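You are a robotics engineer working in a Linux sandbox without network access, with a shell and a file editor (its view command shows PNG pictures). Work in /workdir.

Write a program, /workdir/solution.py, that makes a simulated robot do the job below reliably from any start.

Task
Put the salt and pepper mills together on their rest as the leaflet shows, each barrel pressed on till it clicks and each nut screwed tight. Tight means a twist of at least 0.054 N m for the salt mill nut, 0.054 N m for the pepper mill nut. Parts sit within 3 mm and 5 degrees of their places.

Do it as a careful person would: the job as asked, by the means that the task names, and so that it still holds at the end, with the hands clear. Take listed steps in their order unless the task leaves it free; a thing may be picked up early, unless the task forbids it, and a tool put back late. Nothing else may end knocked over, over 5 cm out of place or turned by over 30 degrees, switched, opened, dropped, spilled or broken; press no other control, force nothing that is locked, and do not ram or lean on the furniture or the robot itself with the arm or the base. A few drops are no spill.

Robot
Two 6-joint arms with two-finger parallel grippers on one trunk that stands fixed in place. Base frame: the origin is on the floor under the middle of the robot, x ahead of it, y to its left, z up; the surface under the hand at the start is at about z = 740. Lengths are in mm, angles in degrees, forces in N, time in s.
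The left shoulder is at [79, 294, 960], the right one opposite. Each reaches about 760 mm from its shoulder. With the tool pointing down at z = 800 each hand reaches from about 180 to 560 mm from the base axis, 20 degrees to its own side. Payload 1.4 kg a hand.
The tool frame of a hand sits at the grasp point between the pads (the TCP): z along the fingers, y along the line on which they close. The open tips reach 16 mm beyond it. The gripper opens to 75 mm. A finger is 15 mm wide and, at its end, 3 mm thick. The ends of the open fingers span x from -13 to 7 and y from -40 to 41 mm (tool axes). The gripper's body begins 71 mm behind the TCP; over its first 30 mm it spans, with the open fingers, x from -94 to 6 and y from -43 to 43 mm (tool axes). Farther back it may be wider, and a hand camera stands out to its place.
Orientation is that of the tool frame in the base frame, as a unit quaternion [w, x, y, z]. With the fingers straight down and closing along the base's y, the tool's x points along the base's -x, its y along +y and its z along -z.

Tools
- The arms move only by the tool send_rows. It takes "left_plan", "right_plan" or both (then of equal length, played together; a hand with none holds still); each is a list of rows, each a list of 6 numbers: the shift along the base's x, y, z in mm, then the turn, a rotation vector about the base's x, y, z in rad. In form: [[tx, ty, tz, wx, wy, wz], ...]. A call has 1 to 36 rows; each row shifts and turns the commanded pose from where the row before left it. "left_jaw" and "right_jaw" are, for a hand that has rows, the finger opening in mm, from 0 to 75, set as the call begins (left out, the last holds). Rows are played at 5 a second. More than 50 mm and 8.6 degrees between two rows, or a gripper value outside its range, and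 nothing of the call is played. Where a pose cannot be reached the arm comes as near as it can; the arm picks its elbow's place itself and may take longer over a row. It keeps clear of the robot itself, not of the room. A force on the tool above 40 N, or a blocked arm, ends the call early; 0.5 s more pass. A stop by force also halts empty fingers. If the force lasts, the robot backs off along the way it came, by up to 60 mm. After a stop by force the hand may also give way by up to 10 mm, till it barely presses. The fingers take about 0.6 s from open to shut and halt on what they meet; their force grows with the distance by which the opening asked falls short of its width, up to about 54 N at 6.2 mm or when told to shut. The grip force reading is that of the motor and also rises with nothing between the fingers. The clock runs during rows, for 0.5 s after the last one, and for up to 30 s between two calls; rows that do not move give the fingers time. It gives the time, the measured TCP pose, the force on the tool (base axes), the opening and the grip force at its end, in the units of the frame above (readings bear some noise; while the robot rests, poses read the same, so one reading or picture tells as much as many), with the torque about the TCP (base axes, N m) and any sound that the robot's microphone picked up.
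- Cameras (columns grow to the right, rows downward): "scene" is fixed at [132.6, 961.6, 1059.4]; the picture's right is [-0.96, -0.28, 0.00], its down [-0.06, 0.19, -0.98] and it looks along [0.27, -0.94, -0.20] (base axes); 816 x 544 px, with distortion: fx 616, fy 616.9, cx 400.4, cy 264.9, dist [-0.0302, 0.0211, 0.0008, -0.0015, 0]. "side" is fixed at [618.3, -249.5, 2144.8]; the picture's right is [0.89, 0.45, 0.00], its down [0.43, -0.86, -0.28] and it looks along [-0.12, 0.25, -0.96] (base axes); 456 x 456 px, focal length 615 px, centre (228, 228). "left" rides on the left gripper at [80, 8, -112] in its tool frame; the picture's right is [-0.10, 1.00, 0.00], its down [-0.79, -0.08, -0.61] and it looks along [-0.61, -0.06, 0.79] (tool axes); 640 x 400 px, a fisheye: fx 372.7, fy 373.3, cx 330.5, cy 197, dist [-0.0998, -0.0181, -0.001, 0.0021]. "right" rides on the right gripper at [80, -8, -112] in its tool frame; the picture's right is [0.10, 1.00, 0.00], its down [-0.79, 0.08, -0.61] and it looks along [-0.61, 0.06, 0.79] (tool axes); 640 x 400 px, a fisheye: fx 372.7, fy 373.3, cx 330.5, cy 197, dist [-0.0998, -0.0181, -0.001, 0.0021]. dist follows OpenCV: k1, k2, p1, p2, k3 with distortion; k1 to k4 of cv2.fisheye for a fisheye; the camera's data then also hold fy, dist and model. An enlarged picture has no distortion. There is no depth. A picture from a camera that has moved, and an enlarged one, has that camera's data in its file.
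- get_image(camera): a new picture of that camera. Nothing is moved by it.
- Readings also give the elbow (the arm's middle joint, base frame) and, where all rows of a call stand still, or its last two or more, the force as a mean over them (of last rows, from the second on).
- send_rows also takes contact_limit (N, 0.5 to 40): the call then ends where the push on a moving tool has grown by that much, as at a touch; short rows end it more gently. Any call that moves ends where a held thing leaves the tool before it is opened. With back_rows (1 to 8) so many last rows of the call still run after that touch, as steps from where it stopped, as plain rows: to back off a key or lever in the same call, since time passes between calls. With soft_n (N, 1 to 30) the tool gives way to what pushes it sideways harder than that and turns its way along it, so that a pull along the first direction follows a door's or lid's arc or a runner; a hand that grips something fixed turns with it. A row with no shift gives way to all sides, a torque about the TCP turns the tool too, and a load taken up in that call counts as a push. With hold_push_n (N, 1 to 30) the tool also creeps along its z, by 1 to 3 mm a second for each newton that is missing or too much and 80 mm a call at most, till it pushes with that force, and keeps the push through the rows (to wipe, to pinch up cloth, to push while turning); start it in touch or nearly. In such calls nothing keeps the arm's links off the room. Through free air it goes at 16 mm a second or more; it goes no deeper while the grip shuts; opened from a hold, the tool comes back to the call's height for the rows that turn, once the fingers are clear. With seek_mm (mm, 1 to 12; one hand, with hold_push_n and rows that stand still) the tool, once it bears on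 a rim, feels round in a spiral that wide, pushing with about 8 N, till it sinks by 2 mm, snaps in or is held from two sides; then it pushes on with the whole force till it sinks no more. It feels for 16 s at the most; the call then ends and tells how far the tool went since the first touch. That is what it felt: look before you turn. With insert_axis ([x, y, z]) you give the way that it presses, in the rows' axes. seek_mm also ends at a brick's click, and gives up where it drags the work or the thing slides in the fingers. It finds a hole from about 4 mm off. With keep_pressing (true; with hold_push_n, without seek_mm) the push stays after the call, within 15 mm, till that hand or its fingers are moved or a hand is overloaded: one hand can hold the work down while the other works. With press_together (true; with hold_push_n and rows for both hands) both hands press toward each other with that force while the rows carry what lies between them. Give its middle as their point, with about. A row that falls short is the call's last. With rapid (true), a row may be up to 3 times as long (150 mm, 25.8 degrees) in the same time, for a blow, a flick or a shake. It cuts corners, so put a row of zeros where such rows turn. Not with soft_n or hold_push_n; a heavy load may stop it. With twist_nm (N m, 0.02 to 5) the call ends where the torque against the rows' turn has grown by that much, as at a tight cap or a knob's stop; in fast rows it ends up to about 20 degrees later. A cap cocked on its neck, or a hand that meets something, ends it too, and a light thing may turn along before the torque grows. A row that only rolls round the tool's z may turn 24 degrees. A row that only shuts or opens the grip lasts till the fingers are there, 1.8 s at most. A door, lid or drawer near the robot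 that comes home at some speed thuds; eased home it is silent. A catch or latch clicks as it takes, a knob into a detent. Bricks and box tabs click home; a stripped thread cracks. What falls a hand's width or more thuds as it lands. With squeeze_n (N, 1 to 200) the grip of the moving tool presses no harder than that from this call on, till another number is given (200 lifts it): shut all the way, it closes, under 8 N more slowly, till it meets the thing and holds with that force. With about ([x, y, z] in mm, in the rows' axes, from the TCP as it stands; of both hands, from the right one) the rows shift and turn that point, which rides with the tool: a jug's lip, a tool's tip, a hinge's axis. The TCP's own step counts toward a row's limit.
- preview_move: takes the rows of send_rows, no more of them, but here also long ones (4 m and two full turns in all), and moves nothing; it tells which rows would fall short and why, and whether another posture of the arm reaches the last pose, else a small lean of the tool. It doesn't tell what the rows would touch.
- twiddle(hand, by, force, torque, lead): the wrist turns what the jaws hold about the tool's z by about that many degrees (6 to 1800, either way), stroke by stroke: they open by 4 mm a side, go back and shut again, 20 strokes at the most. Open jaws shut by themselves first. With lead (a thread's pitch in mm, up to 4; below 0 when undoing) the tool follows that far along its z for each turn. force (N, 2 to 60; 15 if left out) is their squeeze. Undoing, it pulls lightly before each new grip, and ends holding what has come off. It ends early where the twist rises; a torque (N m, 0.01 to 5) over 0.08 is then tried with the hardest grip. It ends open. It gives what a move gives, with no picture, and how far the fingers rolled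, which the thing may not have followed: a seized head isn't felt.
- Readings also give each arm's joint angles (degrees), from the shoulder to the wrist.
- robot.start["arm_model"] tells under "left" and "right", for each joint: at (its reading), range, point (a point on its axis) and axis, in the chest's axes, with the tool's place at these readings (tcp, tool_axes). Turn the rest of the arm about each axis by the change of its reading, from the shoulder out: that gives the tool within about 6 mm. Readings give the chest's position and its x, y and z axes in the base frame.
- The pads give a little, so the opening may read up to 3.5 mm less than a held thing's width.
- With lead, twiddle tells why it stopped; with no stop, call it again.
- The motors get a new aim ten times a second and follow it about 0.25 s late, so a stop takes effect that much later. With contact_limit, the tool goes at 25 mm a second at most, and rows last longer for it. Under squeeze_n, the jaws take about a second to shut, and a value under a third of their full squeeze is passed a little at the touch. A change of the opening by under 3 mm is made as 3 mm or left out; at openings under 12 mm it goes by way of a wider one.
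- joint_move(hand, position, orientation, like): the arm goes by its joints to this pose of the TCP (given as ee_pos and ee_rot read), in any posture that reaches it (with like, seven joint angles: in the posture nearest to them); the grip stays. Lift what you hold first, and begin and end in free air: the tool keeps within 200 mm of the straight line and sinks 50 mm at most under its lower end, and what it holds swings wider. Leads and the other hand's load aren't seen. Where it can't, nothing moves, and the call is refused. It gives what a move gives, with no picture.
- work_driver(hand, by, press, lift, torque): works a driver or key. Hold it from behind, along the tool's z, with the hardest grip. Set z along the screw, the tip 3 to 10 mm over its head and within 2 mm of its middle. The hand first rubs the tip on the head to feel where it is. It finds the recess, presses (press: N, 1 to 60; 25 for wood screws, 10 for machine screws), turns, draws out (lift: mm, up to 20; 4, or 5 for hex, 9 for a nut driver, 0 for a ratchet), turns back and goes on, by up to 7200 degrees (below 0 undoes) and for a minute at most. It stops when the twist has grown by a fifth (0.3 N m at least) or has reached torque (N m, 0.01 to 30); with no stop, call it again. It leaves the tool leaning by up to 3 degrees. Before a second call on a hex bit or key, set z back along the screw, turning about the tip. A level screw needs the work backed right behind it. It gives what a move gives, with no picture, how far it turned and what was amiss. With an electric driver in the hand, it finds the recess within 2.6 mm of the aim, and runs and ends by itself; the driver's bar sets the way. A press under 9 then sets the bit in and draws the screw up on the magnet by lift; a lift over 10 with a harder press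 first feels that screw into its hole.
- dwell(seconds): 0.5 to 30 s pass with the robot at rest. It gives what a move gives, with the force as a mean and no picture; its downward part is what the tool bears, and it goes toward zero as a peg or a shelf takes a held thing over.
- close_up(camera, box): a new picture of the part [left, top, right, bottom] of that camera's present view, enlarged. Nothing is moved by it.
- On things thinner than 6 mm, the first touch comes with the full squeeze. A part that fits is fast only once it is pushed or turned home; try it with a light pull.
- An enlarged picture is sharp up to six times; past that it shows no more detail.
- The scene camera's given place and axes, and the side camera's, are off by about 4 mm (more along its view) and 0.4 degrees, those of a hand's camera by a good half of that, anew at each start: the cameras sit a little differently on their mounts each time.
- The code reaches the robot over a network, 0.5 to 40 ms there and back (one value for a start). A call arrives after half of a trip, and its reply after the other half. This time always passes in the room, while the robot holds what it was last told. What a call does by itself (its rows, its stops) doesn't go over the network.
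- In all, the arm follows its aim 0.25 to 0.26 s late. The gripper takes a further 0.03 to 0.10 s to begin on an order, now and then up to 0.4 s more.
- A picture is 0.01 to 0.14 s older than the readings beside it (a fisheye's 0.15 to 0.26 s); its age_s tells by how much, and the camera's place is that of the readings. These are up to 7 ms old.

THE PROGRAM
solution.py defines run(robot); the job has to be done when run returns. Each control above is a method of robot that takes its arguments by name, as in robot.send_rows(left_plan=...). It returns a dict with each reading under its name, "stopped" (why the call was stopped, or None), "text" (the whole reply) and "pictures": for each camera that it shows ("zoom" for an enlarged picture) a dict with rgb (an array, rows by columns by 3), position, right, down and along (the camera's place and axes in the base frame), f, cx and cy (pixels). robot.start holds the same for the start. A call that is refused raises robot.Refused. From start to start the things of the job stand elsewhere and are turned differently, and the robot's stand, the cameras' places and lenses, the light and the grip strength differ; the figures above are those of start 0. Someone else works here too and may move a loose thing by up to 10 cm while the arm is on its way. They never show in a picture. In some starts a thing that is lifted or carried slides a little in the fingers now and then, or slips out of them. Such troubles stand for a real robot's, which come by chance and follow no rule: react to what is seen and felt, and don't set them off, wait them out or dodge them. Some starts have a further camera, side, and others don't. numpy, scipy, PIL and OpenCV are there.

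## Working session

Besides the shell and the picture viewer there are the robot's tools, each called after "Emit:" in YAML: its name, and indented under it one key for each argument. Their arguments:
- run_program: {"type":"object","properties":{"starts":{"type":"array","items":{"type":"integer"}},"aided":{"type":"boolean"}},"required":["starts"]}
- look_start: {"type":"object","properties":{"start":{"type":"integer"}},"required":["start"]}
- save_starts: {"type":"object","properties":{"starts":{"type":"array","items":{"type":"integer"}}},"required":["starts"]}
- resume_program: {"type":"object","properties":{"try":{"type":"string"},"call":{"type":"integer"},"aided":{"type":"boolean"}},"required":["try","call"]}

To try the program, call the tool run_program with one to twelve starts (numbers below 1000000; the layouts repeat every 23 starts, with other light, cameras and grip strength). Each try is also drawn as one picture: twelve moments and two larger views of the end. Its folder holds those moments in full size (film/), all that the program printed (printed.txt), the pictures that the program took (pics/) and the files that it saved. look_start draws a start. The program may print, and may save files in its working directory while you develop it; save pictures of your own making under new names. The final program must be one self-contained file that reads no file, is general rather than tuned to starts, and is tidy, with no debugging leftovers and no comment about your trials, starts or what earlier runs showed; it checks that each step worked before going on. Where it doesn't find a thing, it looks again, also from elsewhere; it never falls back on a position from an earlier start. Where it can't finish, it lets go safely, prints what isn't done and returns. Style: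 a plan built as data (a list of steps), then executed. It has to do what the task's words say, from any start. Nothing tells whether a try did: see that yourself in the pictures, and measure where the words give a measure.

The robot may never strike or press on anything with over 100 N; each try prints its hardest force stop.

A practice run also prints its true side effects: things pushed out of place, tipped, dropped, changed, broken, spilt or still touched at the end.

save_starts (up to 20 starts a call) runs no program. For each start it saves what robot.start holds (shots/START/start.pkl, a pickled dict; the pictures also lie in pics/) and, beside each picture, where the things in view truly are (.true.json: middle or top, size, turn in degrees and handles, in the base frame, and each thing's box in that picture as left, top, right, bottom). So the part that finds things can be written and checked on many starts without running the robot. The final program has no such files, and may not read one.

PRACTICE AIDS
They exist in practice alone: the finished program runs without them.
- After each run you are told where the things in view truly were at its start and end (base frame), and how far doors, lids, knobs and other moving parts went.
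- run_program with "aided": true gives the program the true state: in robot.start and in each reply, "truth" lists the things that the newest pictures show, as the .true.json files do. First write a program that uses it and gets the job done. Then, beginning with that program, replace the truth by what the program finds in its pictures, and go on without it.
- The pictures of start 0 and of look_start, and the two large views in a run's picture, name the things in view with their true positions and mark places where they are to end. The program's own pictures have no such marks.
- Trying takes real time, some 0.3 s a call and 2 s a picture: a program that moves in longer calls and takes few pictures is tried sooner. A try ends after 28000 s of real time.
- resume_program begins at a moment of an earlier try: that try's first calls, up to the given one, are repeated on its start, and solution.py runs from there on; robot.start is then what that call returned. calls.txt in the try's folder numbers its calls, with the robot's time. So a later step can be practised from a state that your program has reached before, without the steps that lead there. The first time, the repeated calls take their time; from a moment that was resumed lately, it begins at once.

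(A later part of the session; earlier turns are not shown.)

```bash
cd /workdir; cat m/g_planner.py
```

```text
from f_scene import *


# ---------------------------------------------------------------- choosing grasps, places and paths

# Grasps by the lean of the hand and its bearing. The last leans hold the part with the very tips, to reach farther.
USUAL_LEANS, FAR_LEANS = np.r_[-150:151:6, 45:64:6], np.r_[45:61:1.5]
PITCHES, BEARINGS = np.meshgrid(np.r_[USUAL_LEANS, FAR_LEANS] * DEG, np.arange(36) * 10 * DEG, indexing='ij')
SHALLOW = np.repeat([0, 3.5], [len(USUAL_LEANS), len(FAR_LEANS)])[:, None]
GRASPS = tool_turn(BEARINGS, PITCHES) @ shift(*-GRIP_POINT) @ shift(z=-SHALLOW)
TURNS = spin(2, BEARINGS[0])
BODY_HULLS = [PALM_HULL, Hull(box_corners((-75, -30, -190), (-13, 30, -101))), Hull(box_corners((-20, -14, -136), (72, 14, -114)))]
CAMERA_CORNERS = box_corners((-13, -13, -23), (13, 13, 2))
LINK_BALLS = ((2, (-60, 0, 130), 32), (2, (-60, 0, 190), 30), (3, (0, 0, 0), 38), (3, (-55, 0, 74), 40), (3, (0, 0, 74), 38))
SHELF_FRONT, SHELF_TOP = 172, 900
BARE = 0.035
DETOUR = 7.0

FINGERTIP = np.array([0.0, 0, 15])

# A place for a part: its pose, the motions that the hand also makes there, the things that the fingers
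# may come close to, and what the rest of the way costs for each of the TURNS of the part.
Place = namedtuple('Place', 'pose motions beside onward')


def grasps(kind):
    """The poses of a hand that holds the part, in the part's axes."""
    return shift(z=np.where(np.abs(PITCHES) < 91 * DEG, *PARTS[kind].grips)) @ GRASPS


def short_of(value, wanted, scale):
    return (np.maximum(wanted - value, 0) / scale) ** 2


def parking(side):
    return shift(250, -370 * SIDES[side], 990) @ tool_turn(0, 0)


def cheapest(turned_costs, place):
    return (turned_costs + place.onward[:, None, None, None]).min(0)


def skins(things):
    return np.concatenate([np.empty((0, 3))] + [carry(thing.pose, thing.shape.skin) for thing in things])


def link_balls(arm, q):
    frames = links(arm.side, q)
    return [(carry(arm.hand.stand() @ frames[k], np.array([centre], float)), radius) for k, centre, radius in LINK_BALLS]


def hand_corners(arm, opening):
    """The corners of the fingers, and those of the rest of the hand."""
    finger = np.concatenate([hull.corners for hull in FINGER_HULLS]) + [0, opening / 2, 0]
    body = [hull.corners for hull in BODY_HULLS] + [carry(arm.camera.local, CAMERA_CORNERS)]
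    return np.r_[finger, finger * [1, -1, 1]], np.concatenate(body)


def gaps(arm, T, q, opening, points, off_fingers=True):
    """For each pose, the least distance from the arm to the points; off_fingers marks those that count for the fingers."""
    local = carry(inverse(T), points)
    near = ((local - [-10, 0, -85]) ** 2).sum(-1) < 150 ** 2
    X = local[near]
    beside = np.c_[X[:, 0], np.abs(X[:, 1]) - opening / 2, X[:, 2]]
    to_fingers = np.where(np.broadcast_to(off_fingers, near.shape)[near], np.minimum(*(hull.distance(beside) for hull in FINGER_HULLS)), 99)
    to_body = [hull.distance(X) for hull in BODY_HULLS + [Hull(carry(arm.camera.local, CAMERA_CORNERS))]]
    gap = np.full(near.shape, 50.0)
    gap[near] = np.min([to_fingers] + to_body, axis=0)
    gap, high = gap.min(1, initial=50), points[points[:, 2] > TABLE + 45]
    for centres, radius in link_balls(arm, q):
        gap = np.minimum(gap, cdist(centres[:, 0], high).min(1, initial=999) - radius)
    return gap


class Planner:
    def __init__(self, scene, arms):
        self.scene, self.arms = scene, arms
        self.floor, self.span = 920.0, (-450.0, 450.0)
        self.strangers = np.empty((0, 3))

    def take_stock(self):
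        """Opens the space over the table once all parts are found, and notes what else stands there."""
        known, busy = skins(self.scene.things), self.scene.busy
        busy[cdist(TABLE_CELLS[:, :2], known[:, :2]).min(1) < 28] = 0
        cells = TABLE_CELLS[np.isfinite(busy) & (busy > BARE) & (TABLE_CELLS[:, :2] % 20 == 0).all(1)]
        self.strangers = np.concatenate([cells + height * UP for height in (20, 60)])
        self.floor, self.span = TABLE, (min(-450, known[:, 1].min() - 70), max(450, known[:, 1].max() + 70))

    def obstacles(self, arm):
        """The things, and points on the other arm, which is parked unless it holds something."""
        other = next(other for other in self.arms if other is not arm)
        T = other.hand.pose if other.held else parking(other.side)
        points = [carry(T, np.concatenate(hand_corners(other, 75)))]
        points += [centre + radius * np.r_[np.eye(3), -np.eye(3)] for centre, radius in link_balls(other, joints_for(other.side, T)[0])]
        return [thing for thing in self.scene.things if thing is not arm.held], np.concatenate(points)

    def clearance(self, arm, T, q, opening, beside=(), absent=()):
        """For each pose, the least distance to any thing, the table or the limits of the free space."""
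        things, other_arm = self.obstacles(arm)
        far = np.r_[skins(thing for thing in things if thing not in [*beside, *absent]), other_arm]
        points = np.r_[far, skins(thing for thing in things if thing in beside and thing not in absent)]
        gap = gaps(arm, T, q, opening, points, np.arange(len(points)) < len(far))
        fingers, body = (carry(T, corners) for corners in hand_corners(arm, opening))
        x, y, z = np.moveaxis(np.concatenate([fingers + 7 * UP, body], 1), -1, 0)
        limits = [z - self.floor, np.maximum(x - SHELF_FRONT, z - SHELF_TOP), y - self.span[0], self.span[1] - y]
        return np.minimum(gap, np.min(limits, axis=(0, 2)))

    def strain(self, arm, T, opening, beside=(), absent=(), sight=None):
        """A cost for each pose of the hand, infinite where it cannot go; sight is a point that it should see."""
        q, room = arm.hand.readings_for(T)
        cost = np.full(len(T), np.inf)
        able = np.flatnonzero((room > 2 * DEG) & (carry(T, np.concatenate(hand_corners(arm, opening)))[..., 2].min(1) > self.floor - 5))
        if not len(able):
            return cost
        gap = self.clearance(arm, T[able], q[able], opening, beside, absent)
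        able, gap = able[gap > 1.5], gap[gap > 1.5]
        T, q = T[able], q[able]
        cost[able] = short_of(room[able], 12 * DEG, 5 * DEG) + short_of(gap, 16, 4.5) + (q[:, 5] / 2.2) ** 2 + (q[:, 4] - np.pi / 2) ** 2
        cost[able] += 2 * (gaps(arm, T, q, opening, self.strangers, False) < 8)
        if sight is not None:
            points = skins(thing for thing in self.obstacles(arm)[0] if thing not in [*beside, *absent])
            eyes = (T @ arm.camera.local)[:, :3, 3]
            for part in (0.2, 0.4, 0.55, 0.7, 0.82):
                cost[able] += 1.4 * (cdist(eyes + part * (sight - eyes), points).min(1, initial=99) < 15)
        return cost

    def strain_at(self, arm, part, place, T):
        """The cost of each pose of a hand that takes the part from the place or brings it there."""
        opening = min(75, PARTS[part.kind].width + 14)
        cost = self.strain(arm, T, opening, [part, *place.beside], [part], carry(place.pose, part.shape.centre[None])[0])
        for motion in place.motions:
            able = np.isfinite(cost)
            cost[able] = np.maximum(cost[able], self.strain(arm, motion @ T[able], opening, [part, *place.beside], [part]))
        return cost + ((np.arccos(np.clip(-T[:, 2, 2], -1, 1)) - 20 * DEG) / (35 * DEG)) ** 2

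    def grasp_costs(self, part, place):
        """The cost of each grasp by each arm, with the part at the place."""
        T = (place.pose @ grasps(part.kind)).reshape(-1, 4, 4)
        costs = np.full((2, len(T)), np.inf)
        sound = np.isfinite(self.grasp_faults(part)).ravel()
        costs[:, sound] = [self.strain_at(arm, part, place, T[sound]) for arm in self.arms]
        return costs.reshape(2, *PITCHES.shape)

    @staticmethod
    def grasp_faults(part):
        """The cost of each grasp as such: the part has to stay off the palm and in sight, and its lugs off the pads."""
        held = inverse(grasps(part.kind)[:, 0])
        gap = np.min([hull.distance(carry(held, part.shape.skin)).min(1) for hull in BODY_HULLS], axis=0)
        bottom = held[:, :3, 3] - camera_mount('left')[:3, 3]
        cost = np.where(gap > 5, short_of(np.arctan2(-bottom[:, 0], bottom[:, 2]), 14 * DEG, 4 * DEG), np.inf)[:, None] + 2 * SHALLOW + 0 * BEARINGS
        if part.kind == 'ring':
            aside = np.abs(wrap(BEARINGS, np.pi))
            cost = cost + np.where(aside < 45 * DEG, (aside / (35 * DEG)) ** 2, 2 * DETOUR)
        return cost

    def free_places(self, part):
        """Places on the bare table where the part can be set down on its way."""
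        others = skins(thing for thing in self.scene.things if thing is not part)
        taken = np.r_[others, TABLE_CELLS[self.scene.busy > BARE]]
        room = cKDTree(taken[:, :2]).query(TABLE_CELLS[:, :2])[0]
        upright, places = part.kind != 'shaft', []
        lying_down = part.kind in ('shaft', 'barrel') or tilt(part.pose) > 100 * DEG
        for resting in part.shape.restings[:upright] + [T for T in part.shape.restings if lying_down and abs(T[2, 2]) < 0.1]:
            wide = np.hypot(*carry(resting, part.shape.skin)[:, :2].T).max()
            for wish in ((330, 0), (450, 0), (560, 0), (330, 200), (330, -200), (470, 230), (470, -230)):
                merit = np.where(room > wide + 14, 1.5 * np.minimum(room, 80) - np.linalg.norm(TABLE_CELLS[:, :2] - wish, axis=1), -np.inf)
                for bearing in np.array([-45, 0, 45] if tilt(resting) > 0.1 else [0]) * DEG:
                    if np.isfinite(merit.max()):
                        T = shift(*TABLE_CELLS[merit.argmax()]) @ spin(2, bearing) @ resting
                        places.append(Place(T, [shift(z=HOVER)], [], None))
        return places

    def turned_costs(self, part, place):
        """The cost of each grasp by each arm, for each of the TURNS of the part at the place."""
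        costs = self.grasp_costs(part, place).astype(np.float32)
        return np.stack([np.roll(costs, -k, axis=-1) for k in range(len(TURNS))])

    def detours(self, part, goal):
        """The stops where the part may be taken anew, and for each grasp what the way on from it then costs."""
        faults, stops = self.grasp_faults(part), self.free_places(part)
        onward, tables = cheapest(self.turned_costs(part, goal), goal), [self.turned_costs(part, stop) for stop in stops]
        for _ in range(3):
            stops = [stop._replace(onward=(costs + faults + onward).min((1, 2, 3)) + DETOUR) for stop, costs in zip(stops, tables)]
            onward = np.min([onward] + [cheapest(costs, stop) for stop, costs in zip(stops, tables)], axis=0)
        return stops, onward

    def plan(self, part, origin, goal):
        """The arm and the grasp for the next leg of the part's way to the goal."""
        first = self.grasp_costs(part, origin) + self.grasp_faults(part)
        total = first + cheapest(self.turned_costs(part, goal), goal)
        if total.min() > DETOUR + 5:
            total = first + self.detours(part, goal)[1]
        if not np.isfinite(total.min()):
            raise Trouble(f'no way is found to bring the {part.kind} to its place')
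        which, *grasp = np.unravel_index(total.argmin(), total.shape)
        note('plan', part, self.arms[which], grasp, first[which][tuple(grasp)], total.min())
        return self.arms[which], grasps(part.kind)[tuple(grasp)]

    def best_turn(self, arm, place):
        """The least cost of going on by way of the place with the part as it sits in the hand, and its pose there."""
        part = arm.held
        poses = place.pose @ TURNS @ spin(2, -part.key)
        costs, able = place.onward.astype(float), np.isfinite(place.onward)
        if able.any():
            costs[able] += self.strain_at(arm, part, place, poses[able] @ inverse(part.local))
        return costs.min(), place, poses[costs.argmin()]

    def choose_place(self, arm, goal):
        """Where the held part goes next, to the goal or to a stop, and its pose there."""
        options = [self.best_turn(arm, goal)]
        if options[0][0] > DETOUR + 5:
            options += [self.best_turn(arm, stop) for stop in self.detours(arm.held, goal)[0]]
        cost, place, T = min(options, key=lambda option: option[0])
        note('place', cost, place is goal, T[:3, 3])
        if not np.isfinite(cost):
            raise Trouble(f'the {arm.held.kind} cannot be brought anywhere as it is held')
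        return place, T

    def presser(self, rim, opening, beside):
        """The arm and its pose that best put both fingertips on a level rim with this centre."""
        yaws, pitches = grid(BEARINGS[0], np.arange(0, 55, 6) * DEG).T
        T = shift(*rim) @ tool_turn(yaws, pitches) @ shift(*-FINGERTIP)
        costs = np.array([np.maximum(*(self.strain(arm, shift(z=rise) @ T, opening, beside, sight=rim) for rise in (0, 60)))
                          + ((pitches - 12 * DEG) / (25 * DEG)) ** 2 for arm in self.arms])
        if not np.isfinite(costs.min()):
            raise Trouble('no hand reaches the top of the barrel')
        which, best = np.unravel_index(costs.argmin(), costs.shape)
        return self.arms[which], T[best]

    def stroke(self, nut, beside):
        """The arm, its pose on the nut and the angle of the longest easy stroke that turns the nut clockwise from there."""
        T = shift(*nut.pose[:3, 3])
        costs = self.grasp_costs(nut, Place(T, [shift(z=25)], beside, None)) + self.grasp_faults(nut)
        worst = np.maximum.accumulate([np.roll(costs, k, axis=-1) for k in range(24)])
        merit = np.arange(24)[:, None, None, None] - 2 * worst
        steps, which, *grasp = np.unravel_index(merit[4:].argmax(), merit[4:].shape)
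        if not np.isfinite(merit[4:].max()):
            raise Trouble('no hand can turn the nut')
        note('stroke', self.arms[which].side, PITCHES[tuple(grasp)] / DEG, BEARINGS[tuple(grasp)] / DEG, 10 * (steps + 4), merit[4:].max())
        return self.arms[which], T @ grasps('nut')[tuple(grasp)], (steps + 4) * 10 * DEG

    def vantage(self, arm, point, distance, yaw, pitch, beside=()):
        """The cost and the pose of a hand whose camera sees the point from about this distance and direction."""
        options = grid(np.arange(-100, 101, 12.5) * DEG, np.arange(-18, 55, 8) * DEG, distance + np.array([0, 50, 110, 180]))
        ahead = arm.camera.local[:3, 3] + options[:, 2:] * [-np.sin(23 * DEG), 0, np.cos(23 * DEG)]
        T = shift(*point) @ tool_turn(options[:, 0], options[:, 1]) @ shift(*-ahead.T)
        cost = (((options - [yaw, pitch, distance]) / [25 * DEG, 15 * DEG, 70]) ** 2).sum(1)
        cost += self.strain(arm, T, 75, beside, sight=point)
        able = np.isfinite(cost)
        if able.any():
            cost[able] += short_of(self.clearance(arm, T[able], arm.hand.readings_for(T[able])[0], 75), 30, 8)
        return cost.min(), T[cost.argmin()]

    @staticmethod
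    def way_up(arm, T, level, back):
        """Joint angles that draw the hand back along its fingers and raise it to the level, drawing in and leaning no more than it must."""
        q, room = arm.hand.readings_for(T @ shift(z=-back))
        T, corners = (T @ shift(z=-back), [q]) if back and room > 0 else (T, [])
        inward = unit((shoulder(arm.side) - T[:3, 3]) * [1, 1, 0])
        options = grid(np.arange(-40, 241, 20.0), np.arange(0, 51, 10) * DEG)
        options = options[np.argsort(np.abs(options[:, 0]) + 150 * options[:, 1])]
        poses = shift(*(T[:3, 3] + options[:, :1] * inward).T)
        poses[:, :3, :3] = Rotation.from_rotvec(options[:, 1:] * np.cross(UP, inward)).as_matrix() @ T[:3, :3]
        for rise in np.linspace(0, level - T[2, 3], max(0, int((level - T[2, 3]) / 45) + 2))[1:] if level > T[2, 3] else []:
            q, room = arm.hand.readings_for(shift(z=rise) @ poses)
            corners.append(q[(room > 4 * DEG).argmax()])
        return corners

    def route(self, arm, goal, opening):
        """The corners of a joint path to the goal that keeps well clear of everything."""
        options = []
        for level, back in ((0, 0), (830, 0), (890, 0), (945, 0), (1000, 0), (1055, 0), (0, 30), (945, 30), (1000, 30), (1055, 30)):
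            corners = [*self.way_up(arm, arm.hand.pose, level, back), *self.way_up(arm, goal, level, back)[::-1], arm.joints(goal)]
            q = np.r_[[arm.hand.q], paced(arm.side, np.array([arm.hand.q, *corners]), 14)]
            bends = np.linspace(arm.hand.bend(q[0]), arm.hand.bend(q[-1]), len(q))
            T = arm.hand.stand() @ forward(arm.side, q + bends)
            gap = self.clearance(arm, T, q, opening)
            if arm.held:
                things, other_arm = self.obstacles(arm)
                held, shape = T @ arm.held.local, arm.held.shape
                gap = np.minimum(gap, shape.distance(carry(inverse(held), np.r_[skins(things), other_arm])).min(1))
                gap = np.minimum(gap, carry(held, shape.skin)[..., 2].min(1) - TABLE)
            ends = [gap[k] + 0.3 * np.linalg.norm(T[:, :3, 3] - T[k, :3, 3], axis=1) for k in (0, -1)]
            shortfall = (np.minimum(np.minimum(*ends), 28) - gap).max()
            if gap.min() > min(3, gap[0] - 2.5, gap[-1] - 2.5):
                crossing = (gaps(arm, T, q, opening, self.strangers) < 20).mean()
                options.append((len(q) / 25 + (max(shortfall, 0) / 5) ** 2 + 8 * crossing, corners))
        if not options:
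            raise Trouble(f'no free path is found for the {arm.side} arm')
        return min(options, key=lambda option: option[0])[1]
```

```bash
cd /workdir; sed -n 1,300p m/h_job.py
```

```text
from g_planner import *


# ---------------------------------------------------------------- the work

SURVEY = [(x, y, pitch) for y, order in ((120, 1), (370, -1))
          for x, pitch in ((280, -10), (390, 2), (470, 15), (500, 28))[::order]]
LOOK_ABOVE = 22
TOUCH = 4.2
RIM_OPENING = 38
ATTEMPTS = 10


def down(force):
    return np.array([0, 0, -force, 0, 0, 0.0])


class Mill:
    def __init__(self, name, x):
        self.name, self.recess = name, shift(x, 9.5, 13)
        self.parts, self.latched = {}, False


class Job:
    def __init__(self, robot):
        self.scene = Scene()
        self.arms = [Arm(robot, self.scene.belief, side) for side in ('right', 'left')]
        self.planner = Planner(self.scene, self.arms)
        self.mills = {'salt': Mill('salt', -50), 'pepper': Mill('pepper', 50)}

    @property
    def rest(self):
        return self.scene.of_kind('rest')[0]

    # -- getting about

    def travel(self, arm, T, jaw=None):
        for other in self.arms:
            if other is not arm and not other.parked and not other.held:
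                self.park(other)
        self.go(arm, T, jaw)

    def go(self, arm, T, jaw=None):
        arm.move(self.planner.route(arm, T, max(arm.opening, jaw or 0)), jaw=jaw)
        arm.rebase(0.5)

    def park(self, arm):
        self.go(arm, parking(arm.side))
        arm.parked = True

    # -- finding the things

    def sees(self, arm, thing):
        """Looks at a thing, and farther round if it is not just where it is believed to be."""
        if self.scene.look(arm, thing) != [False]:
            return True
        around = np.concatenate([thing.corners + 25 * step for step in np.r_[np.eye(3), -np.eye(3)]])
        return self.scene.look(arm, thing, frame=around, doubt=3) == [True]

    def see(self, arm, thing):
        """Looks at a thing that has to be there. If it is gone, it or what it stands in is lost."""
        if self.sees(arm, thing):
            return
        if thing is not arm.held:
            carried_off = isinstance(thing.parent, Thing) and thing.parent.kind == 'holder' and not self.sees(arm, thing.parent)
            self.lose(thing.parent if carried_off else thing)
        raise Trouble(f'the {thing.kind} is not where it should be')

    def lose(self, thing):
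        self.unseat(thing)
        self.scene.lose(thing)

    def survey_poses(self):
        return [(arm, shift(x, -y * SIDES[arm.side], 970) @ tool_turn(0, pitch * DEG)) for arm in self.arms for x, y, pitch in SURVEY]

    def view_of(self, point, distance, aside=0.0):
        """The arm and its pose that see the point best, from this far aside of straight on."""
        options = []
        for arm in self.arms:
            bearing = np.arctan2(*(point - shoulder(arm.side))[1::-1])
            cost, T = self.planner.vantage(arm, point, distance, bearing + aside, 15 * DEG)
            options.append((cost + arm.parked, arm, T))
        return min(options, key=lambda option: option[0])[1:]

    def views_round(self, place):
        """Views of the table that begin with the place and then spread from it."""
        place = np.r_[place[:2], TABLE]
        spots = grid([300, 480, 660], np.arange(-440, 441, 220), [TABLE])
        yield self.view_of(place, 340)
        yield self.view_of(place, 340, 50 * DEG * np.sign(place[1]))
        for aside in (0, -45 * DEG):
            for spot in sorted(spots, key=lambda spot: np.linalg.norm(spot - place)):
                yield self.view_of(spot, 360, aside * np.sign(spot[1] + 1))

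    def seek(self, thing):
        """Finds a lost thing again: in the mill over which it was lost, or else on the table."""
        last = thing.centre
        for mill in self.mills.values():
            if thing.kind in PARTS and thing.kind not in mill.parts and self.on_mill(mill, last):
                self.scene.add(thing.kind, None, thing.pose, thing.doubt, thing.doubt)
                self.seat(mill, thing)
                arm, T = self.view_of(thing.centre, 200)
                self.travel(arm, T, 75)
                if self.sees(arm, thing) and max(thing.supports, default=0) > 0.5:
                    return
                self.lose(thing)
        restings = [(thing.kind, resting) for resting in thing.shape.restings]
        for count, (arm, T) in enumerate(self.views_round(last)):
            self.travel(arm, T, 75)
            self.scene.scan(arm, restings, 0.55 if count < 17 else 0.42)
            if thing not in self.scene.lost:
                return
        raise Hopeless(f'the {thing.kind} cannot be found again')

    def find_rest(self):
        for arm in self.arms:
            self.go(arm, shift(300, -300 * SIDES[arm.side], 980) @ tool_turn(0, 0), 75)
            self.scene.see_fingers(arm)
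        near_first = sorted(self.survey_poses(), key=lambda view: (abs(view[1][1, 3]), abs(view[1][0, 3] - 380) // 60))
        for arm, T in itertools.chain(near_first, self.views_round(np.array([450, 0]))):
            self.travel(arm, T)
            self.scene.scan(arm, [('rest', np.eye(4))], 0.6)
            if self.scene.of_kind('rest'):
                return True
        raise Hopeless('the rest is not found')

    def calibrate(self):
        """Each hand looks at the rest from three sides, which shows how its arm truly stands."""
        for arm in sorted(self.arms, key=lambda arm: arm.parked):
            bearing = np.arctan2(*(self.rest.centre - shoulder(arm.side))[1::-1])
            for yaw, pitch in ((-35, 20), (0, 0), (35, 20)):
                self.travel(arm, self.planner.vantage(arm, self.rest.centre, 330, bearing + yaw * DEG, pitch * DEG)[1])
                self.see(arm, self.rest)
            self.scene.see_fingers(arm)
        return True

    def missing(self):
        """The kinds of which too few are known beyond doubt."""
        return [kind for kind, count in COUNTS.items()
                if sum(max(thing.supports, default=0) > (kind != 'shaft') * 0.55 for thing in self.scene.of_kind(kind)) < count]

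    def find_parts(self):
        for arm, T in sorted(self.survey_poses(), key=lambda view: view[0].parked):
            self.travel(arm, T)
            self.scene.scan(arm, USUAL_RESTINGS)
        for arm, T in itertools.islice(self.views_round(np.array([450, 0])), 2, None):
            if not self.missing():
                break
            self.travel(arm, T)
            self.scene.scan(arm, [(kind, resting) for kind in self.missing() for resting in SHAPES[kind].restings])
        note('things', self)
        for kind, count in COUNTS.items():
            found = sorted(self.scene.of_kind(kind), key=lambda thing: -np.mean(thing.supports or [0]))
            if len(found) < count:
                raise Hopeless(f'a {kind} is not found')
            self.scene.decoys += found[count:]
        self.scene.things = [thing for thing in self.scene.things if thing not in self.scene.decoys]
        self.planner.take_stock()
        return True

    def choose_part(self, mill, kind):
        """The part of this kind that belongs to the mill: the paler one is the salt mill's."""
        pair = sorted(self.scene.of_kind(kind), key=lambda thing: np.mean(thing.tones))
        free = [thing for thing in pair if all(thing is not other.parts.get(kind) for other in self.mills.values())]
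        return mill.parts.get(kind) or free[-1 if mill.name == 'salt' else 0]

    # -- taking and setting down

    def take(self, arm, part, grasp):
        """Comes down on the part and grips it; False if it has to be planned anew."""
        planned = part.keyed_pose @ grasp
        self.travel(arm, shift(z=HOVER) @ planned, PARTS[part.kind].width + 16)
        self.see(arm, part)
        turn = part.key if part.kind == 'ring' else heading(inverse(part.pose) @ planned @ inverse(grasp))
        grasp = spin(2, turn) @ grasp
        change = step_between(planned, part.pose @ grasp)
        if np.linalg.norm(change[:3]) > 6 or np.linalg.norm(change[3:]) > 8 * DEG:
            return False
        arm.glide(shift(z=14) @ part.pose @ grasp)
        arm.rebase()
        self.see(arm, part)
        arm.glide(shift(z=3) @ part.pose @ grasp, 6)
        arm.rebase()
        arm.play([arm.joints(part.pose @ grasp)])
        arm.settle(part.pose @ grasp)
        self.grip(arm, part)
        return True

    def grip(self, arm, part):
        arm.hold(6, jaw=0, squeeze_n=32)
        note('grip', arm, part)
        if not arm.has(part):
            self.lose(part)
            raise Trouble(f'the {part.kind} is not between the fingers')
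        self.unseat(part)
        part.hang_on(arm.hand)
        at_pads = inverse(part.local) @ shift(*GRIP_POINT)
        part.loosen(turned(at_pads, spread(0.5, 3, 0.3, 2, 0.7, 0.7)))
        for along in (-8, 8):
            part.confine(arm.hand, (at_pads[2, 3] + along) * UP, 1, 0, 0.15)
        part.doubt = turned(at_pads, spread(2.5, 0.3, 2.5, 1, 5, 1))
        if part.kind == 'shaft' and arm.opening < 6.8:
            part.feel_key(arm.hand.pose[:3, 1])
        arm.held = part

    def lift(self, arm):
        """Raises the held part straight up, till it is clear of what it stood in or on."""
        part = arm.held
        own, others = skins([part]), skins(thing for thing in self.scene.things if thing is not part)
        under = others[cdist(others[:, :2], np.r_[own, [part.centre]][:, :2]).min(1) < 10]
        clear = max(under[:, 2].max(initial=0) + 14, TABLE + 28)
        if own[:, 2].min() < clear:
            arm.glide(shift(z=clear - own[:, 2].min()) @ arm.hand.pose, 8)

    def let_go(self, arm):
        arm.relax()
        arm.hold(4, jaw=arm.opening + 15)
        arm.held = None

    def lower(self, arm, pose_at, entry, bottom):
        """Lowers the held part, steering it until it is at the entry; True if it meets something above the bottom.

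        pose_at(height) is the part's way. It is counted in heights above the place where the part belongs.
        """
        part, pauses = arm.held, 0
        height = asked = self.height(part, pose_at)
        while height > bottom and asked > bottom - 14:
            off = np.linalg.norm((part.pose[:3, 3] - pose_at(height)[:3, 3])[:2])
            far = entry - height > 16 and asked - max(bottom, 0) > 20
            if entry + 0.5 < height < entry + 4 and off > 1.1 and pauses < 4:
                pauses += 1
            else:
                asked = max(bottom, 0) + 10 if far else asked - (2.5 if height < entry + 9 else 5)
            if far:
                arm.glide(pose_at(asked) @ inverse(part.local), contact_limit=9)
            else:
                arm.play([arm.joints(pose_at(asked) @ inverse(part.local))])
            height = self.height(part, pose_at)
            note('lower', arm, asked, pose_at(asked) @ inverse(part.local))
            if arm.wrench[2] > TOUCH and height - asked > 2:
                return True
            if height > entry + 0.5 or far:
                arm.rebase(0.6, arm.joints(pose_at(height) @ inverse(part.local)))
        return False

    @staticmethod
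    def height(part, pose_at):
        return part.pose[2, 3] - pose_at(0)[2, 3]

    def wiggle(self, arm, pose_at, radius, twist):
        """Rubs the held part round on what it has met, turning it to and fro; True if it sinks."""
        part = arm.held
        start = self.height(part, pose_at)
        for size in (0.5, 1):
            turns = np.linspace(0, 4 * np.pi, 17)[1:]
            path = [shift(*(size * radius * np.array([np.cos(a), np.sin(a)]))) @ pose_at(start - 5) @ spin(2, size * twist * np.sin(a / 2))
                    for a in turns]
            arm.play([arm.joints(T @ inverse(part.local)) for T in [*path, pose_at(start - 5)]])
            note('wiggle', arm, start, self.height(part, pose_at))
            if self.height(part, pose_at) < start - 2:
                return True
        return False

    def set_down(self, arm, T):
        part = arm.held
        self.travel(arm, shift(z=HOVER) @ T @ inverse(part.local))
        self.sees(arm, part)
        arm.glide(shift(z=12) @ T @ inverse(part.local))
        arm.rebase()
        self.lower(arm, lambda height: shift(z=height) @ T, 5, -1)
        self.let_go(arm)
        T = self.scene.laid(part.kind, part.pose)
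        part.reset(None, T, lying(T, 2, 2))
        part.doubt = lying(T, 8, 6)
        arm.glide(shift(z=HOVER) @ arm.hand.pose)
        self.see(arm, part)

    def put_aside(self, arm):
        """Sets the held part down at the free place that is easiest to reach."""
        stops = [stop._replace(onward=np.zeros(len(TURNS))) for stop in self.planner.free_places(arm.held)]
        self.set_down(arm, min((self.planner.best_turn(arm, stop) for stop in stops), key=lambda option: option[0])[2])

    # -- building the mills

    def seat_pose(self, mill, kind):
        """Where the part belongs, turned as its key asks."""
        guide = {'ring': 'foot', 'head': 'shaft'}.get(kind)
        T = self.rest.pose @ mill.recess @ shift(z=PARTS[kind].seat)
        return shift(*T[:3, 3]) @ spin(2, heading(mill.parts[guide].keyed_pose) if guide else 0.0)

    def on_mill(self, mill, point):
        return np.linalg.norm((point - self.seat_pose(mill, 'foot')[:3, 3])[:2]) < 40

    def standing(self, mill):
        return [self.rest, *mill.parts.values()]

    @staticmethod
    def approach(kind):
        """The height above its seat at which the part is brought over the mill."""
        handling = PARTS[kind]
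```

```bash
cd /workdir; sed -n 300,560p m/h_job.py; cat x2.py; cat build.py; cat dev.py
```

```text
        handling = PARTS[kind]
        return LOOK_ABOVE + (handling.entries[0][0] if kind in ('foot', 'shaft') else SHAFT_TIP - handling.seat)

    def goal(self, mill, kind):
        handling, T = PARTS[kind], self.seat_pose(mill, kind)
        onward = np.zeros(len(TURNS))
        motions = shift(z=np.array([0.5, 1]) * (self.approach(kind) - handling.slides))
        if kind in ('ring', 'head'):
            onward[np.abs(wrap(BEARINGS[0], SHAPES[kind].key_period)) > 0.01] = np.inf
        if kind == 'foot':
            out = min((T[:3, 3] - shoulder(side) for side in SIDES), key=np.linalg.norm)
            onward = (wrap(BEARINGS[0] - np.arctan2(out[1], out[0]), np.pi) / (40 * DEG)) ** 2
        if kind == 'nut':
            motions = [motions[-1], *swung(T[:3, 3], -FIRST_STROKE * np.array([1 / 3, 2 / 3, 1]))]
        return Place(shift(z=handling.slides) @ T, motions, self.standing(mill), onward)

    def on_axis(self, mill, part, guide, turn, height):
        """The upright pose of the part at a height above its seat, on the axis of the guide."""
        seat = self.seat_pose(mill, part.kind)
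        axis = self.rest.pose @ mill.recess if guide == 'rest' else mill.parts[guide].pose
        place = axis[:3, 3] + axis[:3, 2] * (seat[2, 3] + height - axis[2, 3]) / axis[2, 2]
        if part.kind in ('ring', 'head'):
            turn += wrap(heading(seat) - part.key - turn, part.shape.key_period)
        return shift(*place) @ spin(2, turn)

    def line_up(self, arm, mill, guide, turn, height):
        """Brings the held part over the guide, by pictures that show both."""
        part = arm.held
        for _ in range(3):
            around = carry(part.pose, box_corners((-28, -28, -42), (28, 28, min(55, part.shape.height))))
            seen, _ = self.scene.look(arm, part, self.rest if guide == 'rest' else mill.parts[guide], frame=around)
            if seen is False:
                self.see(arm, part)
            T = self.on_axis(mill, part, guide, turn, height) @ inverse(part.local)
            note('line_up', arm, T, part)
            miss = step_between(T @ part.local, part.pose)
            if np.linalg.norm(miss[:2]) < 2.5 and np.linalg.norm(miss[3:]) < 3 * DEG:
                return
            arm.glide(T, 4)
            arm.rebase()

    def insert(self, arm, mill, turn):
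        part = arm.held
        entries, slides = PARTS[part.kind].entries, PARTS[part.kind].slides
        top = self.approach(part.kind)
        self.travel(arm, self.on_axis(mill, part, entries[0][1], turn, top + 6) @ inverse(part.local))
        if part.kind == 'foot':
            self.see(arm, self.rest)
        if part.kind in ('ring', 'barrel'):
            self.line_up(arm, mill, 'shaft', turn, top)
            arm.glide(self.on_axis(mill, part, 'foot', turn, entries[0][0] + 14) @ inverse(part.local), contact_limit=9)
            arm.rebase()
        arm.clicked = False
        for (entry, guide), (next_entry, next_guide) in itertools.pairwise([*entries, (None, None)]):
            self.line_up(arm, mill, guide, turn, min(top, max(self.height(part, lambda _: self.seat_pose(mill, part.kind)), entry + 9)))

            def pose_at(height):
                return self.on_axis(mill, part, guide, turn, height)

            bottom = next_entry + 11 if next_guide else slides - 2.5 if part.kind == 'sleeve' else -1
            while self.lower(arm, pose_at, entry, bottom) and self.height(part, pose_at) > slides:
                twist = {'ring': 6 * DEG, 'head': 16 * DEG}.get(part.kind, 0)
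                if not self.wiggle(arm, pose_at, 3, twist):
                    raise Trouble(f'the {part.kind} is held up {self.height(part, pose_at):.0f} mm above its seat')
        note('met', arm, self.height(part, pose_at))
        if part.kind == 'nut':
            self.swing(arm, part.pose[:3, 3], arm.hand.pose, FIRST_STROKE, 3)
        mill.latched |= part.kind == 'barrel' and arm.clicked
        height = self.height(part, pose_at) if part.kind in ('barrel', 'nut') else 0.0
        self.let_go(arm)
        self.seat(mill, part, max(height, 0))
        arm.glide(shift(z=22) @ arm.hand.pose)
        self.see(arm, part)
        note('seated', self, mill, part)

    def seat(self, mill, part, height=0.0):
        """From now on the part is taken to be in the mill, at this height above its seat."""
        base = mill.parts.get('foot', self.rest)
        local = mill.recess if base is self.rest else shift(z=PARTS[part.kind].seat + height)
        local = local @ spin(2, heading(inverse(base.pose @ local) @ part.pose))
        play = 0.6 if base is self.rest else 0.3
        part.reset(base, local, spread(play, play, 0.5 + bool(height), 0.4, 0.4, 0))
        part.doubt = spread(play + 0.3, play + 0.3, 4, 2, 2, 0)
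        mill.parts[part.kind] = part

    def unseat(self, part):
        for mill in self.mills.values():
            if mill.parts.get(part.kind) is part:
                del mill.parts[part.kind]

    def above_seat(self, mill, kind):
        """How far the part was last seen above its seat; infinite if it is not on the mill's axis."""
        if kind not in mill.parts:
            return np.inf
        T = inverse(self.seat_pose(mill, kind)) @ mill.parts[kind].pose
        return T[2, 3] if np.hypot(*T[:2, 3]) < 4.5 and tilt(T) < 4.5 * DEG else np.inf

    def fit_part(self, mill, kind):
        """Does one leg of a part's way; True once it is in the mill."""
        mill = self.mills[mill]
        allowed = PARTS[kind].slides if kind in ('barrel', 'nut') else 2.4
        if self.above_seat(mill, kind) < allowed:
            return True
        part, goal = self.choose_part(mill, kind), self.goal(mill, kind)
        arm = next((arm for arm in self.arms if arm.held is part), None)
        if arm is None:
            origin = Place(part.keyed_pose, [shift(z=HOVER)], [part.parent] if part.parent else [], None)
            if kind in mill.parts:
                origin = goal._replace(pose=part.keyed_pose)
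            arm, grasp = self.planner.plan(part, origin, goal)
            if not self.take(arm, part, grasp):
                return False
        self.lift(arm)
        if not self.sees(arm, part):
            self.put_aside(arm)
            return False
        place, T = self.planner.choose_place(arm, goal)
        if place is goal:
            self.insert(arm, mill, heading(T))
        else:
            self.set_down(arm, T)
        return self.above_seat(mill, kind) < allowed

    def press_barrel(self, mill):
        """Presses on the barrel's rim with both fingertips, harder and harder, till it clicks."""
        mill = self.mills[mill]
        if mill.latched:
            return True
        barrel = mill.parts['barrel']
        rim = barrel.shape.height * UP[None]
        arm, T = self.planner.presser(carry(barrel.pose, rim)[0], RIM_OPENING, self.standing(mill))
        on_barrel = inverse(barrel.pose) @ T
        self.travel(arm, shift(z=60) @ T, RIM_OPENING)
        self.see(arm, barrel)
        arm.glide(shift(z=10) @ barrel.pose @ on_barrel)
        arm.rebase()
        self.see(arm, barrel)
        T = barrel.pose @ on_barrel
        arm.glide(shift(z=4) @ T, 4)
        arm.settle(shift(z=4) @ T, FINGERTIP)
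        arm.glide(T, 4)
        arm.clicked = False
        for force in (5, 10, 15, 20, 25, 30, 35):
            arm.move([arm.joints(T, down(force))], 6)
            note('press', force, arm.miss(T, FINGERTIP), arm.wrench)
            if arm.clicked:
                break
        mill.latched = arm.clicked
        arm.move([arm.joints(T)], 20, still=0)
        arm.glide(shift(z=25) @ T)
        self.seat(mill, barrel)
        self.see(arm, barrel)
        note('seated', self, mill, barrel)
        arm.glide(shift(z=60) @ T)
        return mill.latched

    def swing(self, arm, centre, T, angle, push=0.0, step=7.5 * DEG, **options):
        """Swings the hand from the pose T clockwise round the upright line through the centre, pushing down."""
        count = int(abs(angle) / step) + 1
        angles = np.linspace(0, -angle, count + 1)
        arm.play([arm.joints(P, down(push)) for P in swung(centre, np.r_[angles, -angle]) @ T], **options)
        note('swing', angle / DEG, arm.miss(swung(centre, -angle) @ T), tw(step_between(swung(centre, -angle) @ T, arm.hand.pose))[3:], arm.wrench)

    def tighten_nut(self, mill):
        mill = self.mills[mill]
        nut = mill.parts['nut']
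        arm, T, angle = self.planner.stroke(nut, self.standing(mill))
        offset = shift(*-nut.pose[:3, 3]) @ T
        self.travel(arm, shift(z=25) @ T, 36)
        self.see(arm, nut)
        arm.glide(shift(*nut.pose[:3, 3]) @ offset, 6)
        for _ in range(STROKES):
            centre = nut.pose[:3, 3]
            T = shift(*centre) @ offset
            arm.settle(T)
            arm.hold(6, jaw=0, squeeze_n=12)
            note('gripped', arm.opening, arm.miss(T))
            self.swing(arm, centre, T, angle, 4)
            self.let_go(arm)
            self.swing(arm, centre, swung(centre, -angle) @ T, -angle, step=15 * DEG, rapid=True)
            arm.rebase()
            nut.loosen(spread(0.2, 0.2, 1, 0.2, 0.2, 0))
            self.scene.look(arm, nut, mill.parts['head'])
            note('gap', (inverse(mill.parts['head'].pose) @ nut.pose)[:3, 3].round(2).tolist())
        arm.glide(shift(z=25) @ arm.hand.pose)
        return True

    # -- troubles

    def recover(self):
        """Takes the load off the hands, sees what they still hold, and finds again what was lost."""
        for arm in self.arms:
            if not arm.parked:
                arm.relax()
                arm.hold(2)
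                if arm.held and not arm.has(arm.held):
                    self.lose(arm.held)
                    arm.held = None
                if arm.held:
                    self.lift(arm)
                elif not arm.jaw:
                    self.let_go(arm)
        while self.scene.lost:
            for arm in self.arms:
                if arm.held:
                    self.put_aside(arm)
            self.seek(self.scene.lost[0])

    def attempt(self, step):
        """Works at a step till it is done; if it cannot be done, gives the reason."""
        reason, troubled = 'it did not come out right', False
        for _ in range(ATTEMPTS):
            try:
                if troubled:
                    self.recover()
                troubled = False
                if step.action(self, *step.arguments):
                    return None
            except Hopeless as end:
                return str(end)
            except Trouble as trouble:
                note('TROUBLE', trouble)
                reason, troubled = str(trouble), True
        return reason

    def clear_hands(self):
        for arm in self.arms:
            if arm.held:
                self.put_aside(arm)
            if not arm.parked:
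                self.park(arm)
        return True


FIRST_STROKE = 90 * DEG
STROKES = 8
Step = namedtuple('Step', 'words action arguments')
MILLS = ('salt', 'pepper')
FINISHES = {'barrel': ('press home', Job.press_barrel), 'nut': ('tighten', Job.tighten_nut)}
PLAN = [Step('find the rest', Job.find_rest, ()), Step('calibrate the arms', Job.calibrate, ()), Step('find the parts', Job.find_parts, ())]
for kind, mill in itertools.product(PARTS, MILLS):
    PLAN.append(Step(f"fit the {mill} mill's {kind}", Job.fit_part, (mill, kind)))
    if kind in FINISHES:
        PLAN.append(Step(f"{FINISHES[kind][0]} the {mill} mill's {kind}", FINISHES[kind][1], (mill,)))
PLAN.append(Step('take the hands away', Job.clear_hands, ()))


def run(robot):
    job = Job(robot)
    for number, step in enumerate(PLAN):
        reason = job.attempt(step)
        if reason:
            job.attempt(PLAN[-1])
            print(f'Stopped because {reason}. Not done:', '; '.join(step.words for step in PLAN[number:-1]))
            return
    print('Both mills are put together.')
def run(robot):
    t0=time.time(); first=0
    if RESUME: job=restore(robot,f'/workdir/runs/{RESUME[0]}/ck_{RESUME[1]}.pkl'); first=RESUME[1]
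    else: job=Job(Tap(robot))
    try:
        for k,step in list(enumerate(PLAN))[first:LAST]:
            checkpoint(job,k); log('=====',k,step.words,f'clock {STATE["tap"].clock:.0f} real {time.time()-t0:.0f} cpu {time.process_time():.0f}')
            reason=job.attempt(step)
            if reason: print('FAIL',k,step.words,reason); log('FAIL',reason); break
        else: checkpoint(job,k+1); log('===== end',k+1); print('DONE')
    except Exception as e:
        log(traceback.format_exc()[-1200:]); print('CRASH',k,step.words,repr(e))
    print(f'real {time.time()-t0:.0f}',STATE['tap'].n,'calls; troubles',STATE.get('troubles',0))
import sys,glob,re
# usage: build.py final | build.py driver.py LAST [run step]
src=''
for f in sorted(glob.glob('/workdir/m/[a-z]_*.py')):
    src+=re.sub(r'^from [a-z]_\w+ import \*\n','',open(f).read(),flags=re.M)
if sys.argv[1]=='final':
    src=re.sub(r'^ *note\(.*\)\n','',src,flags=re.M)
else:
    R=(sys.argv[3],int(sys.argv[4])) if len(sys.argv)>3 else None
    src+='\n'+open('/workdir/dev.py').read()+f'\nLAST={sys.argv[2]}\nRESUME={R!r}\n'+open('/workdir/'+sys.argv[1]).read()
    if R:
        import pickle; print('resume at call',pickle.load(open(f'/workdir/runs/{R[0]}/ck_{R[1]}.pkl','rb')))
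open('/workdir/solution.py','w').write(src); compile(src,'solution.py','exec'); print(len(src.split('\n')),'lines')
# ---- development harness (never part of the final program)
import pickle, time, sys, io, os, traceback
np.set_printoptions(precision=1,suppress=True,linewidth=220)
LOG=None; STATE=dict(view=None,n=0,im=None,tap=None)
def log(*a):
    global LOG
    if LOG is None: LOG=open('log.txt','w')
    t=STATE['tap']; print(f"[{t.n if t else 0}]",*a,file=LOG,flush=True)
class Tap:
    def __init__(s,robot,n=0):
        s.robot=robot; s.start=robot.start; s.Refused=robot.Refused; s.f=open('tap.pkl','wb'); s.n=n; s.t={}; STATE['tap']=s; s.clock=0
        s.put('start',{},robot.start)
    def put(s,name,kw,r):
        r=dict(r); r['pictures']={k:dict(v,rgb=None) for k,v in r.get('pictures',{}).items()}
        pickle.dump((name,kw,r),s.f); s.f.flush()
    def __getattr__(s,name):
        def call(**kw):
            t=time.time(); r=getattr(s.robot,name)(**kw); s.n+=1; a=s.t.setdefault(name,[0,0]); a[0]+=1; a[1]+=round(time.time()-t,1)
            s.put(name,kw,r); s.clock=r.get('clock',s.clock)
            extra=[l for l in r['text'].split('\n') if re.search('sound|click|thud|crack|leant|reach|slid|left the|heard',l)]
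            if r['stopped'] or (extra and name!='preview_move'): log('!!',name,r['stopped'],' | '.join(extra)[:300])
            return r
        return call
def canvas(view):
    if STATE['view'] is not view:
        STATE['view']=view; STATE['n']+=1; STATE['im']=(255*(view.rgb[...,::-1]/255.)**.7).astype(np.uint8).copy(); STATE['row']=0
    return STATE['im']
def draw(view,T,points,col,text=None):
    im=canvas(view)
    for u in view.project(carry(T,points)): im[max(0,min(639,int(u[1]+.5))):int(u[1]+2.5),max(0,int(u[0]+.5)):int(u[0]+2.5)]=col
    if text: STATE['row']+=1; cv2.putText(im,text,(4,640-20*STATE['row']+10),0,.65,(0,255,255),2)
    os.makedirs('v',exist_ok=True); cv2.imwrite(f"v/{STATE['n']:03d}.jpg",im,[cv2.IMWRITE_JPEG_QUALITY,85])
def tw(x): return np.r_[x[:3],np.degrees(x[3:])]
def note(tag,*a):
    if tag=='TROUBLE': STATE['troubles']=STATE.get('troubles',0)+1
    if tag=='observe':
        arm,view,thing,F,moved=a; d=step_between(thing.pose,arm.camera.pose@F.pose)
        draw(view,F.pose,F.points,(0,255,0) if F.support>.3 else (0,0,255),f'{thing.kind} {F.support:.2f}')
        log(f"v{STATE['n']} {arm.side[0]} see {thing.kind} {F.support:.2f} s{F.surprise:.0f} n{len(F.points)} d{tw(d)[:5]}",'MOVED' if moved else '')
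    elif tag=='key':
        view,thing,T,votes=a; draw(view,T,thing.shape.key_edges(inverse(T)[:3,3],thing.key).points,(255,0,255))
        v=np.roll(votes,-votes.argmax()); log(f"    key {thing.key/DEG:.1f} now {votes.argmax()*.5:.1f} peak {votes.max():.0f} next {v[16:-16].max():.0f} world {heading(thing.keyed_pose)/DEG:.1f}")
    elif tag=='inspect':
        hint,best,close=a; canvas(close); draw(close,np.eye(4),np.zeros((0,3)),0,f'hint {hint.kind} {hint.support:.2f}')
        log(f"v{STATE['n']} inspect {hint.kind} {hint.support:.2f} at {hint.pose[:2,3]} ->",[(b.kind,round(float(b.support),2),round(float(b.evidence),1)) for b in best[:3]])
    elif tag=='things':
        for t in sorted(a[0].scene.things,key=lambda t:t.kind): log('THING',t.kind,t.centre,f'key {heading(t.keyed_pose)/DEG:.0f} sup',np.round(t.supports,2).tolist(),'tone',np.array(t.tones))
        for arm in a[0].arms: log(arm.side,*(arm.hand.errors/Hand.UNITS)[:2],arm.camera.local[:3,3])
        cv2.imwrite('busy.png',cv2.resize(np.clip(a[0].scene.busy.reshape(66,-1)*2500,0,255).astype(np.uint8)[::-1,::-1],None,fx=5,fy=5,interpolation=0))
    elif tag=='plan':
        part,arm,g,c1,c=a; log(f'PLAN {part.kind} at {part.centre} {arm.side} pitch {PITCHES[tuple(g)]/DEG:.0f} bearing {BEARINGS[tuple(g)]/DEG:.0f} pick {c1:.1f} total {c:.1f}')
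    elif tag=='grip':
        arm,part=a; log('grip',part.kind,arm.opening,'force',arm.wrench[:3],'pads on part',carry(inverse(part.pose)@arm.hand.pose,GRIP_POINT[None])[0])
    elif tag=='lower':
        arm,h,T=a; log(f'  lower {h:.1f} miss',arm.miss(T,arm.held.local[:3,3]),'F',arm.wrench[:3])
    elif tag=='line_up':
        arm,T,part=a; log('line_up miss',arm.miss(T,part.local[:3,3]),'turn',tw(step_between(T,arm.hand.pose))[3:])
    elif tag=='wiggle': log('  wiggle',f'{a[1]:.1f} -> {a[2]:.1f}',a[0].wrench[:3])
    elif tag=='met': log('met',a[1])
    elif tag=='seated':
        job,mill,part=a; log('SEATED',mill.name,part.kind,tw(to_twist(inverse(job.seat_pose(mill,part.kind))@part.pose))[:3],f'tilt {tilt(part.pose)/DEG:.1f}')
    else: log(tag,*a)
class Pk(pickle.Pickler):
    def persistent_id(s,o):
        if isinstance(o,Tap): return ('tap',)
        if isinstance(o,type) and globals().get(o.__name__) is o and o.__name__ in ('Job','Mill','Scene','Belief','Thing','Frame','Hand','Arm','Planner','Place'): return ('cls',o.__name__)
        if isinstance(o,(Hull,Lathe)): return ('shape',[k for k,v in SHAPES.items() if v is o][0])
class Un(pickle.Unpickler):
    def persistent_load(s,p): return STATE['tap'] if p[0]=='tap' else globals()[p[1]] if p[0]=='cls' else SHAPES[p[1]]
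def checkpoint(job,name):
    for arm in job.arms: arm.reply=dict(arm.reply,pictures={})
    with open(f'ck_{name}.pkl','wb') as f: pickle.dump(STATE['tap'].n,f); Pk(f).dump(job)
def restore(robot,path):
    f=open(path,'rb'); n=pickle.load(f); Tap(robot,n); job=Un(f).load()
    for o,d in [(job.scene,dict(lost=[],decoys=[]))]+[(a,dict(jaw=50)) for a in job.arms]+[(m,dict(latched=False)) for m in job.mills.values()]:
        for k,v in d.items(): o.__dict__.setdefault(k,v)
    return job
```

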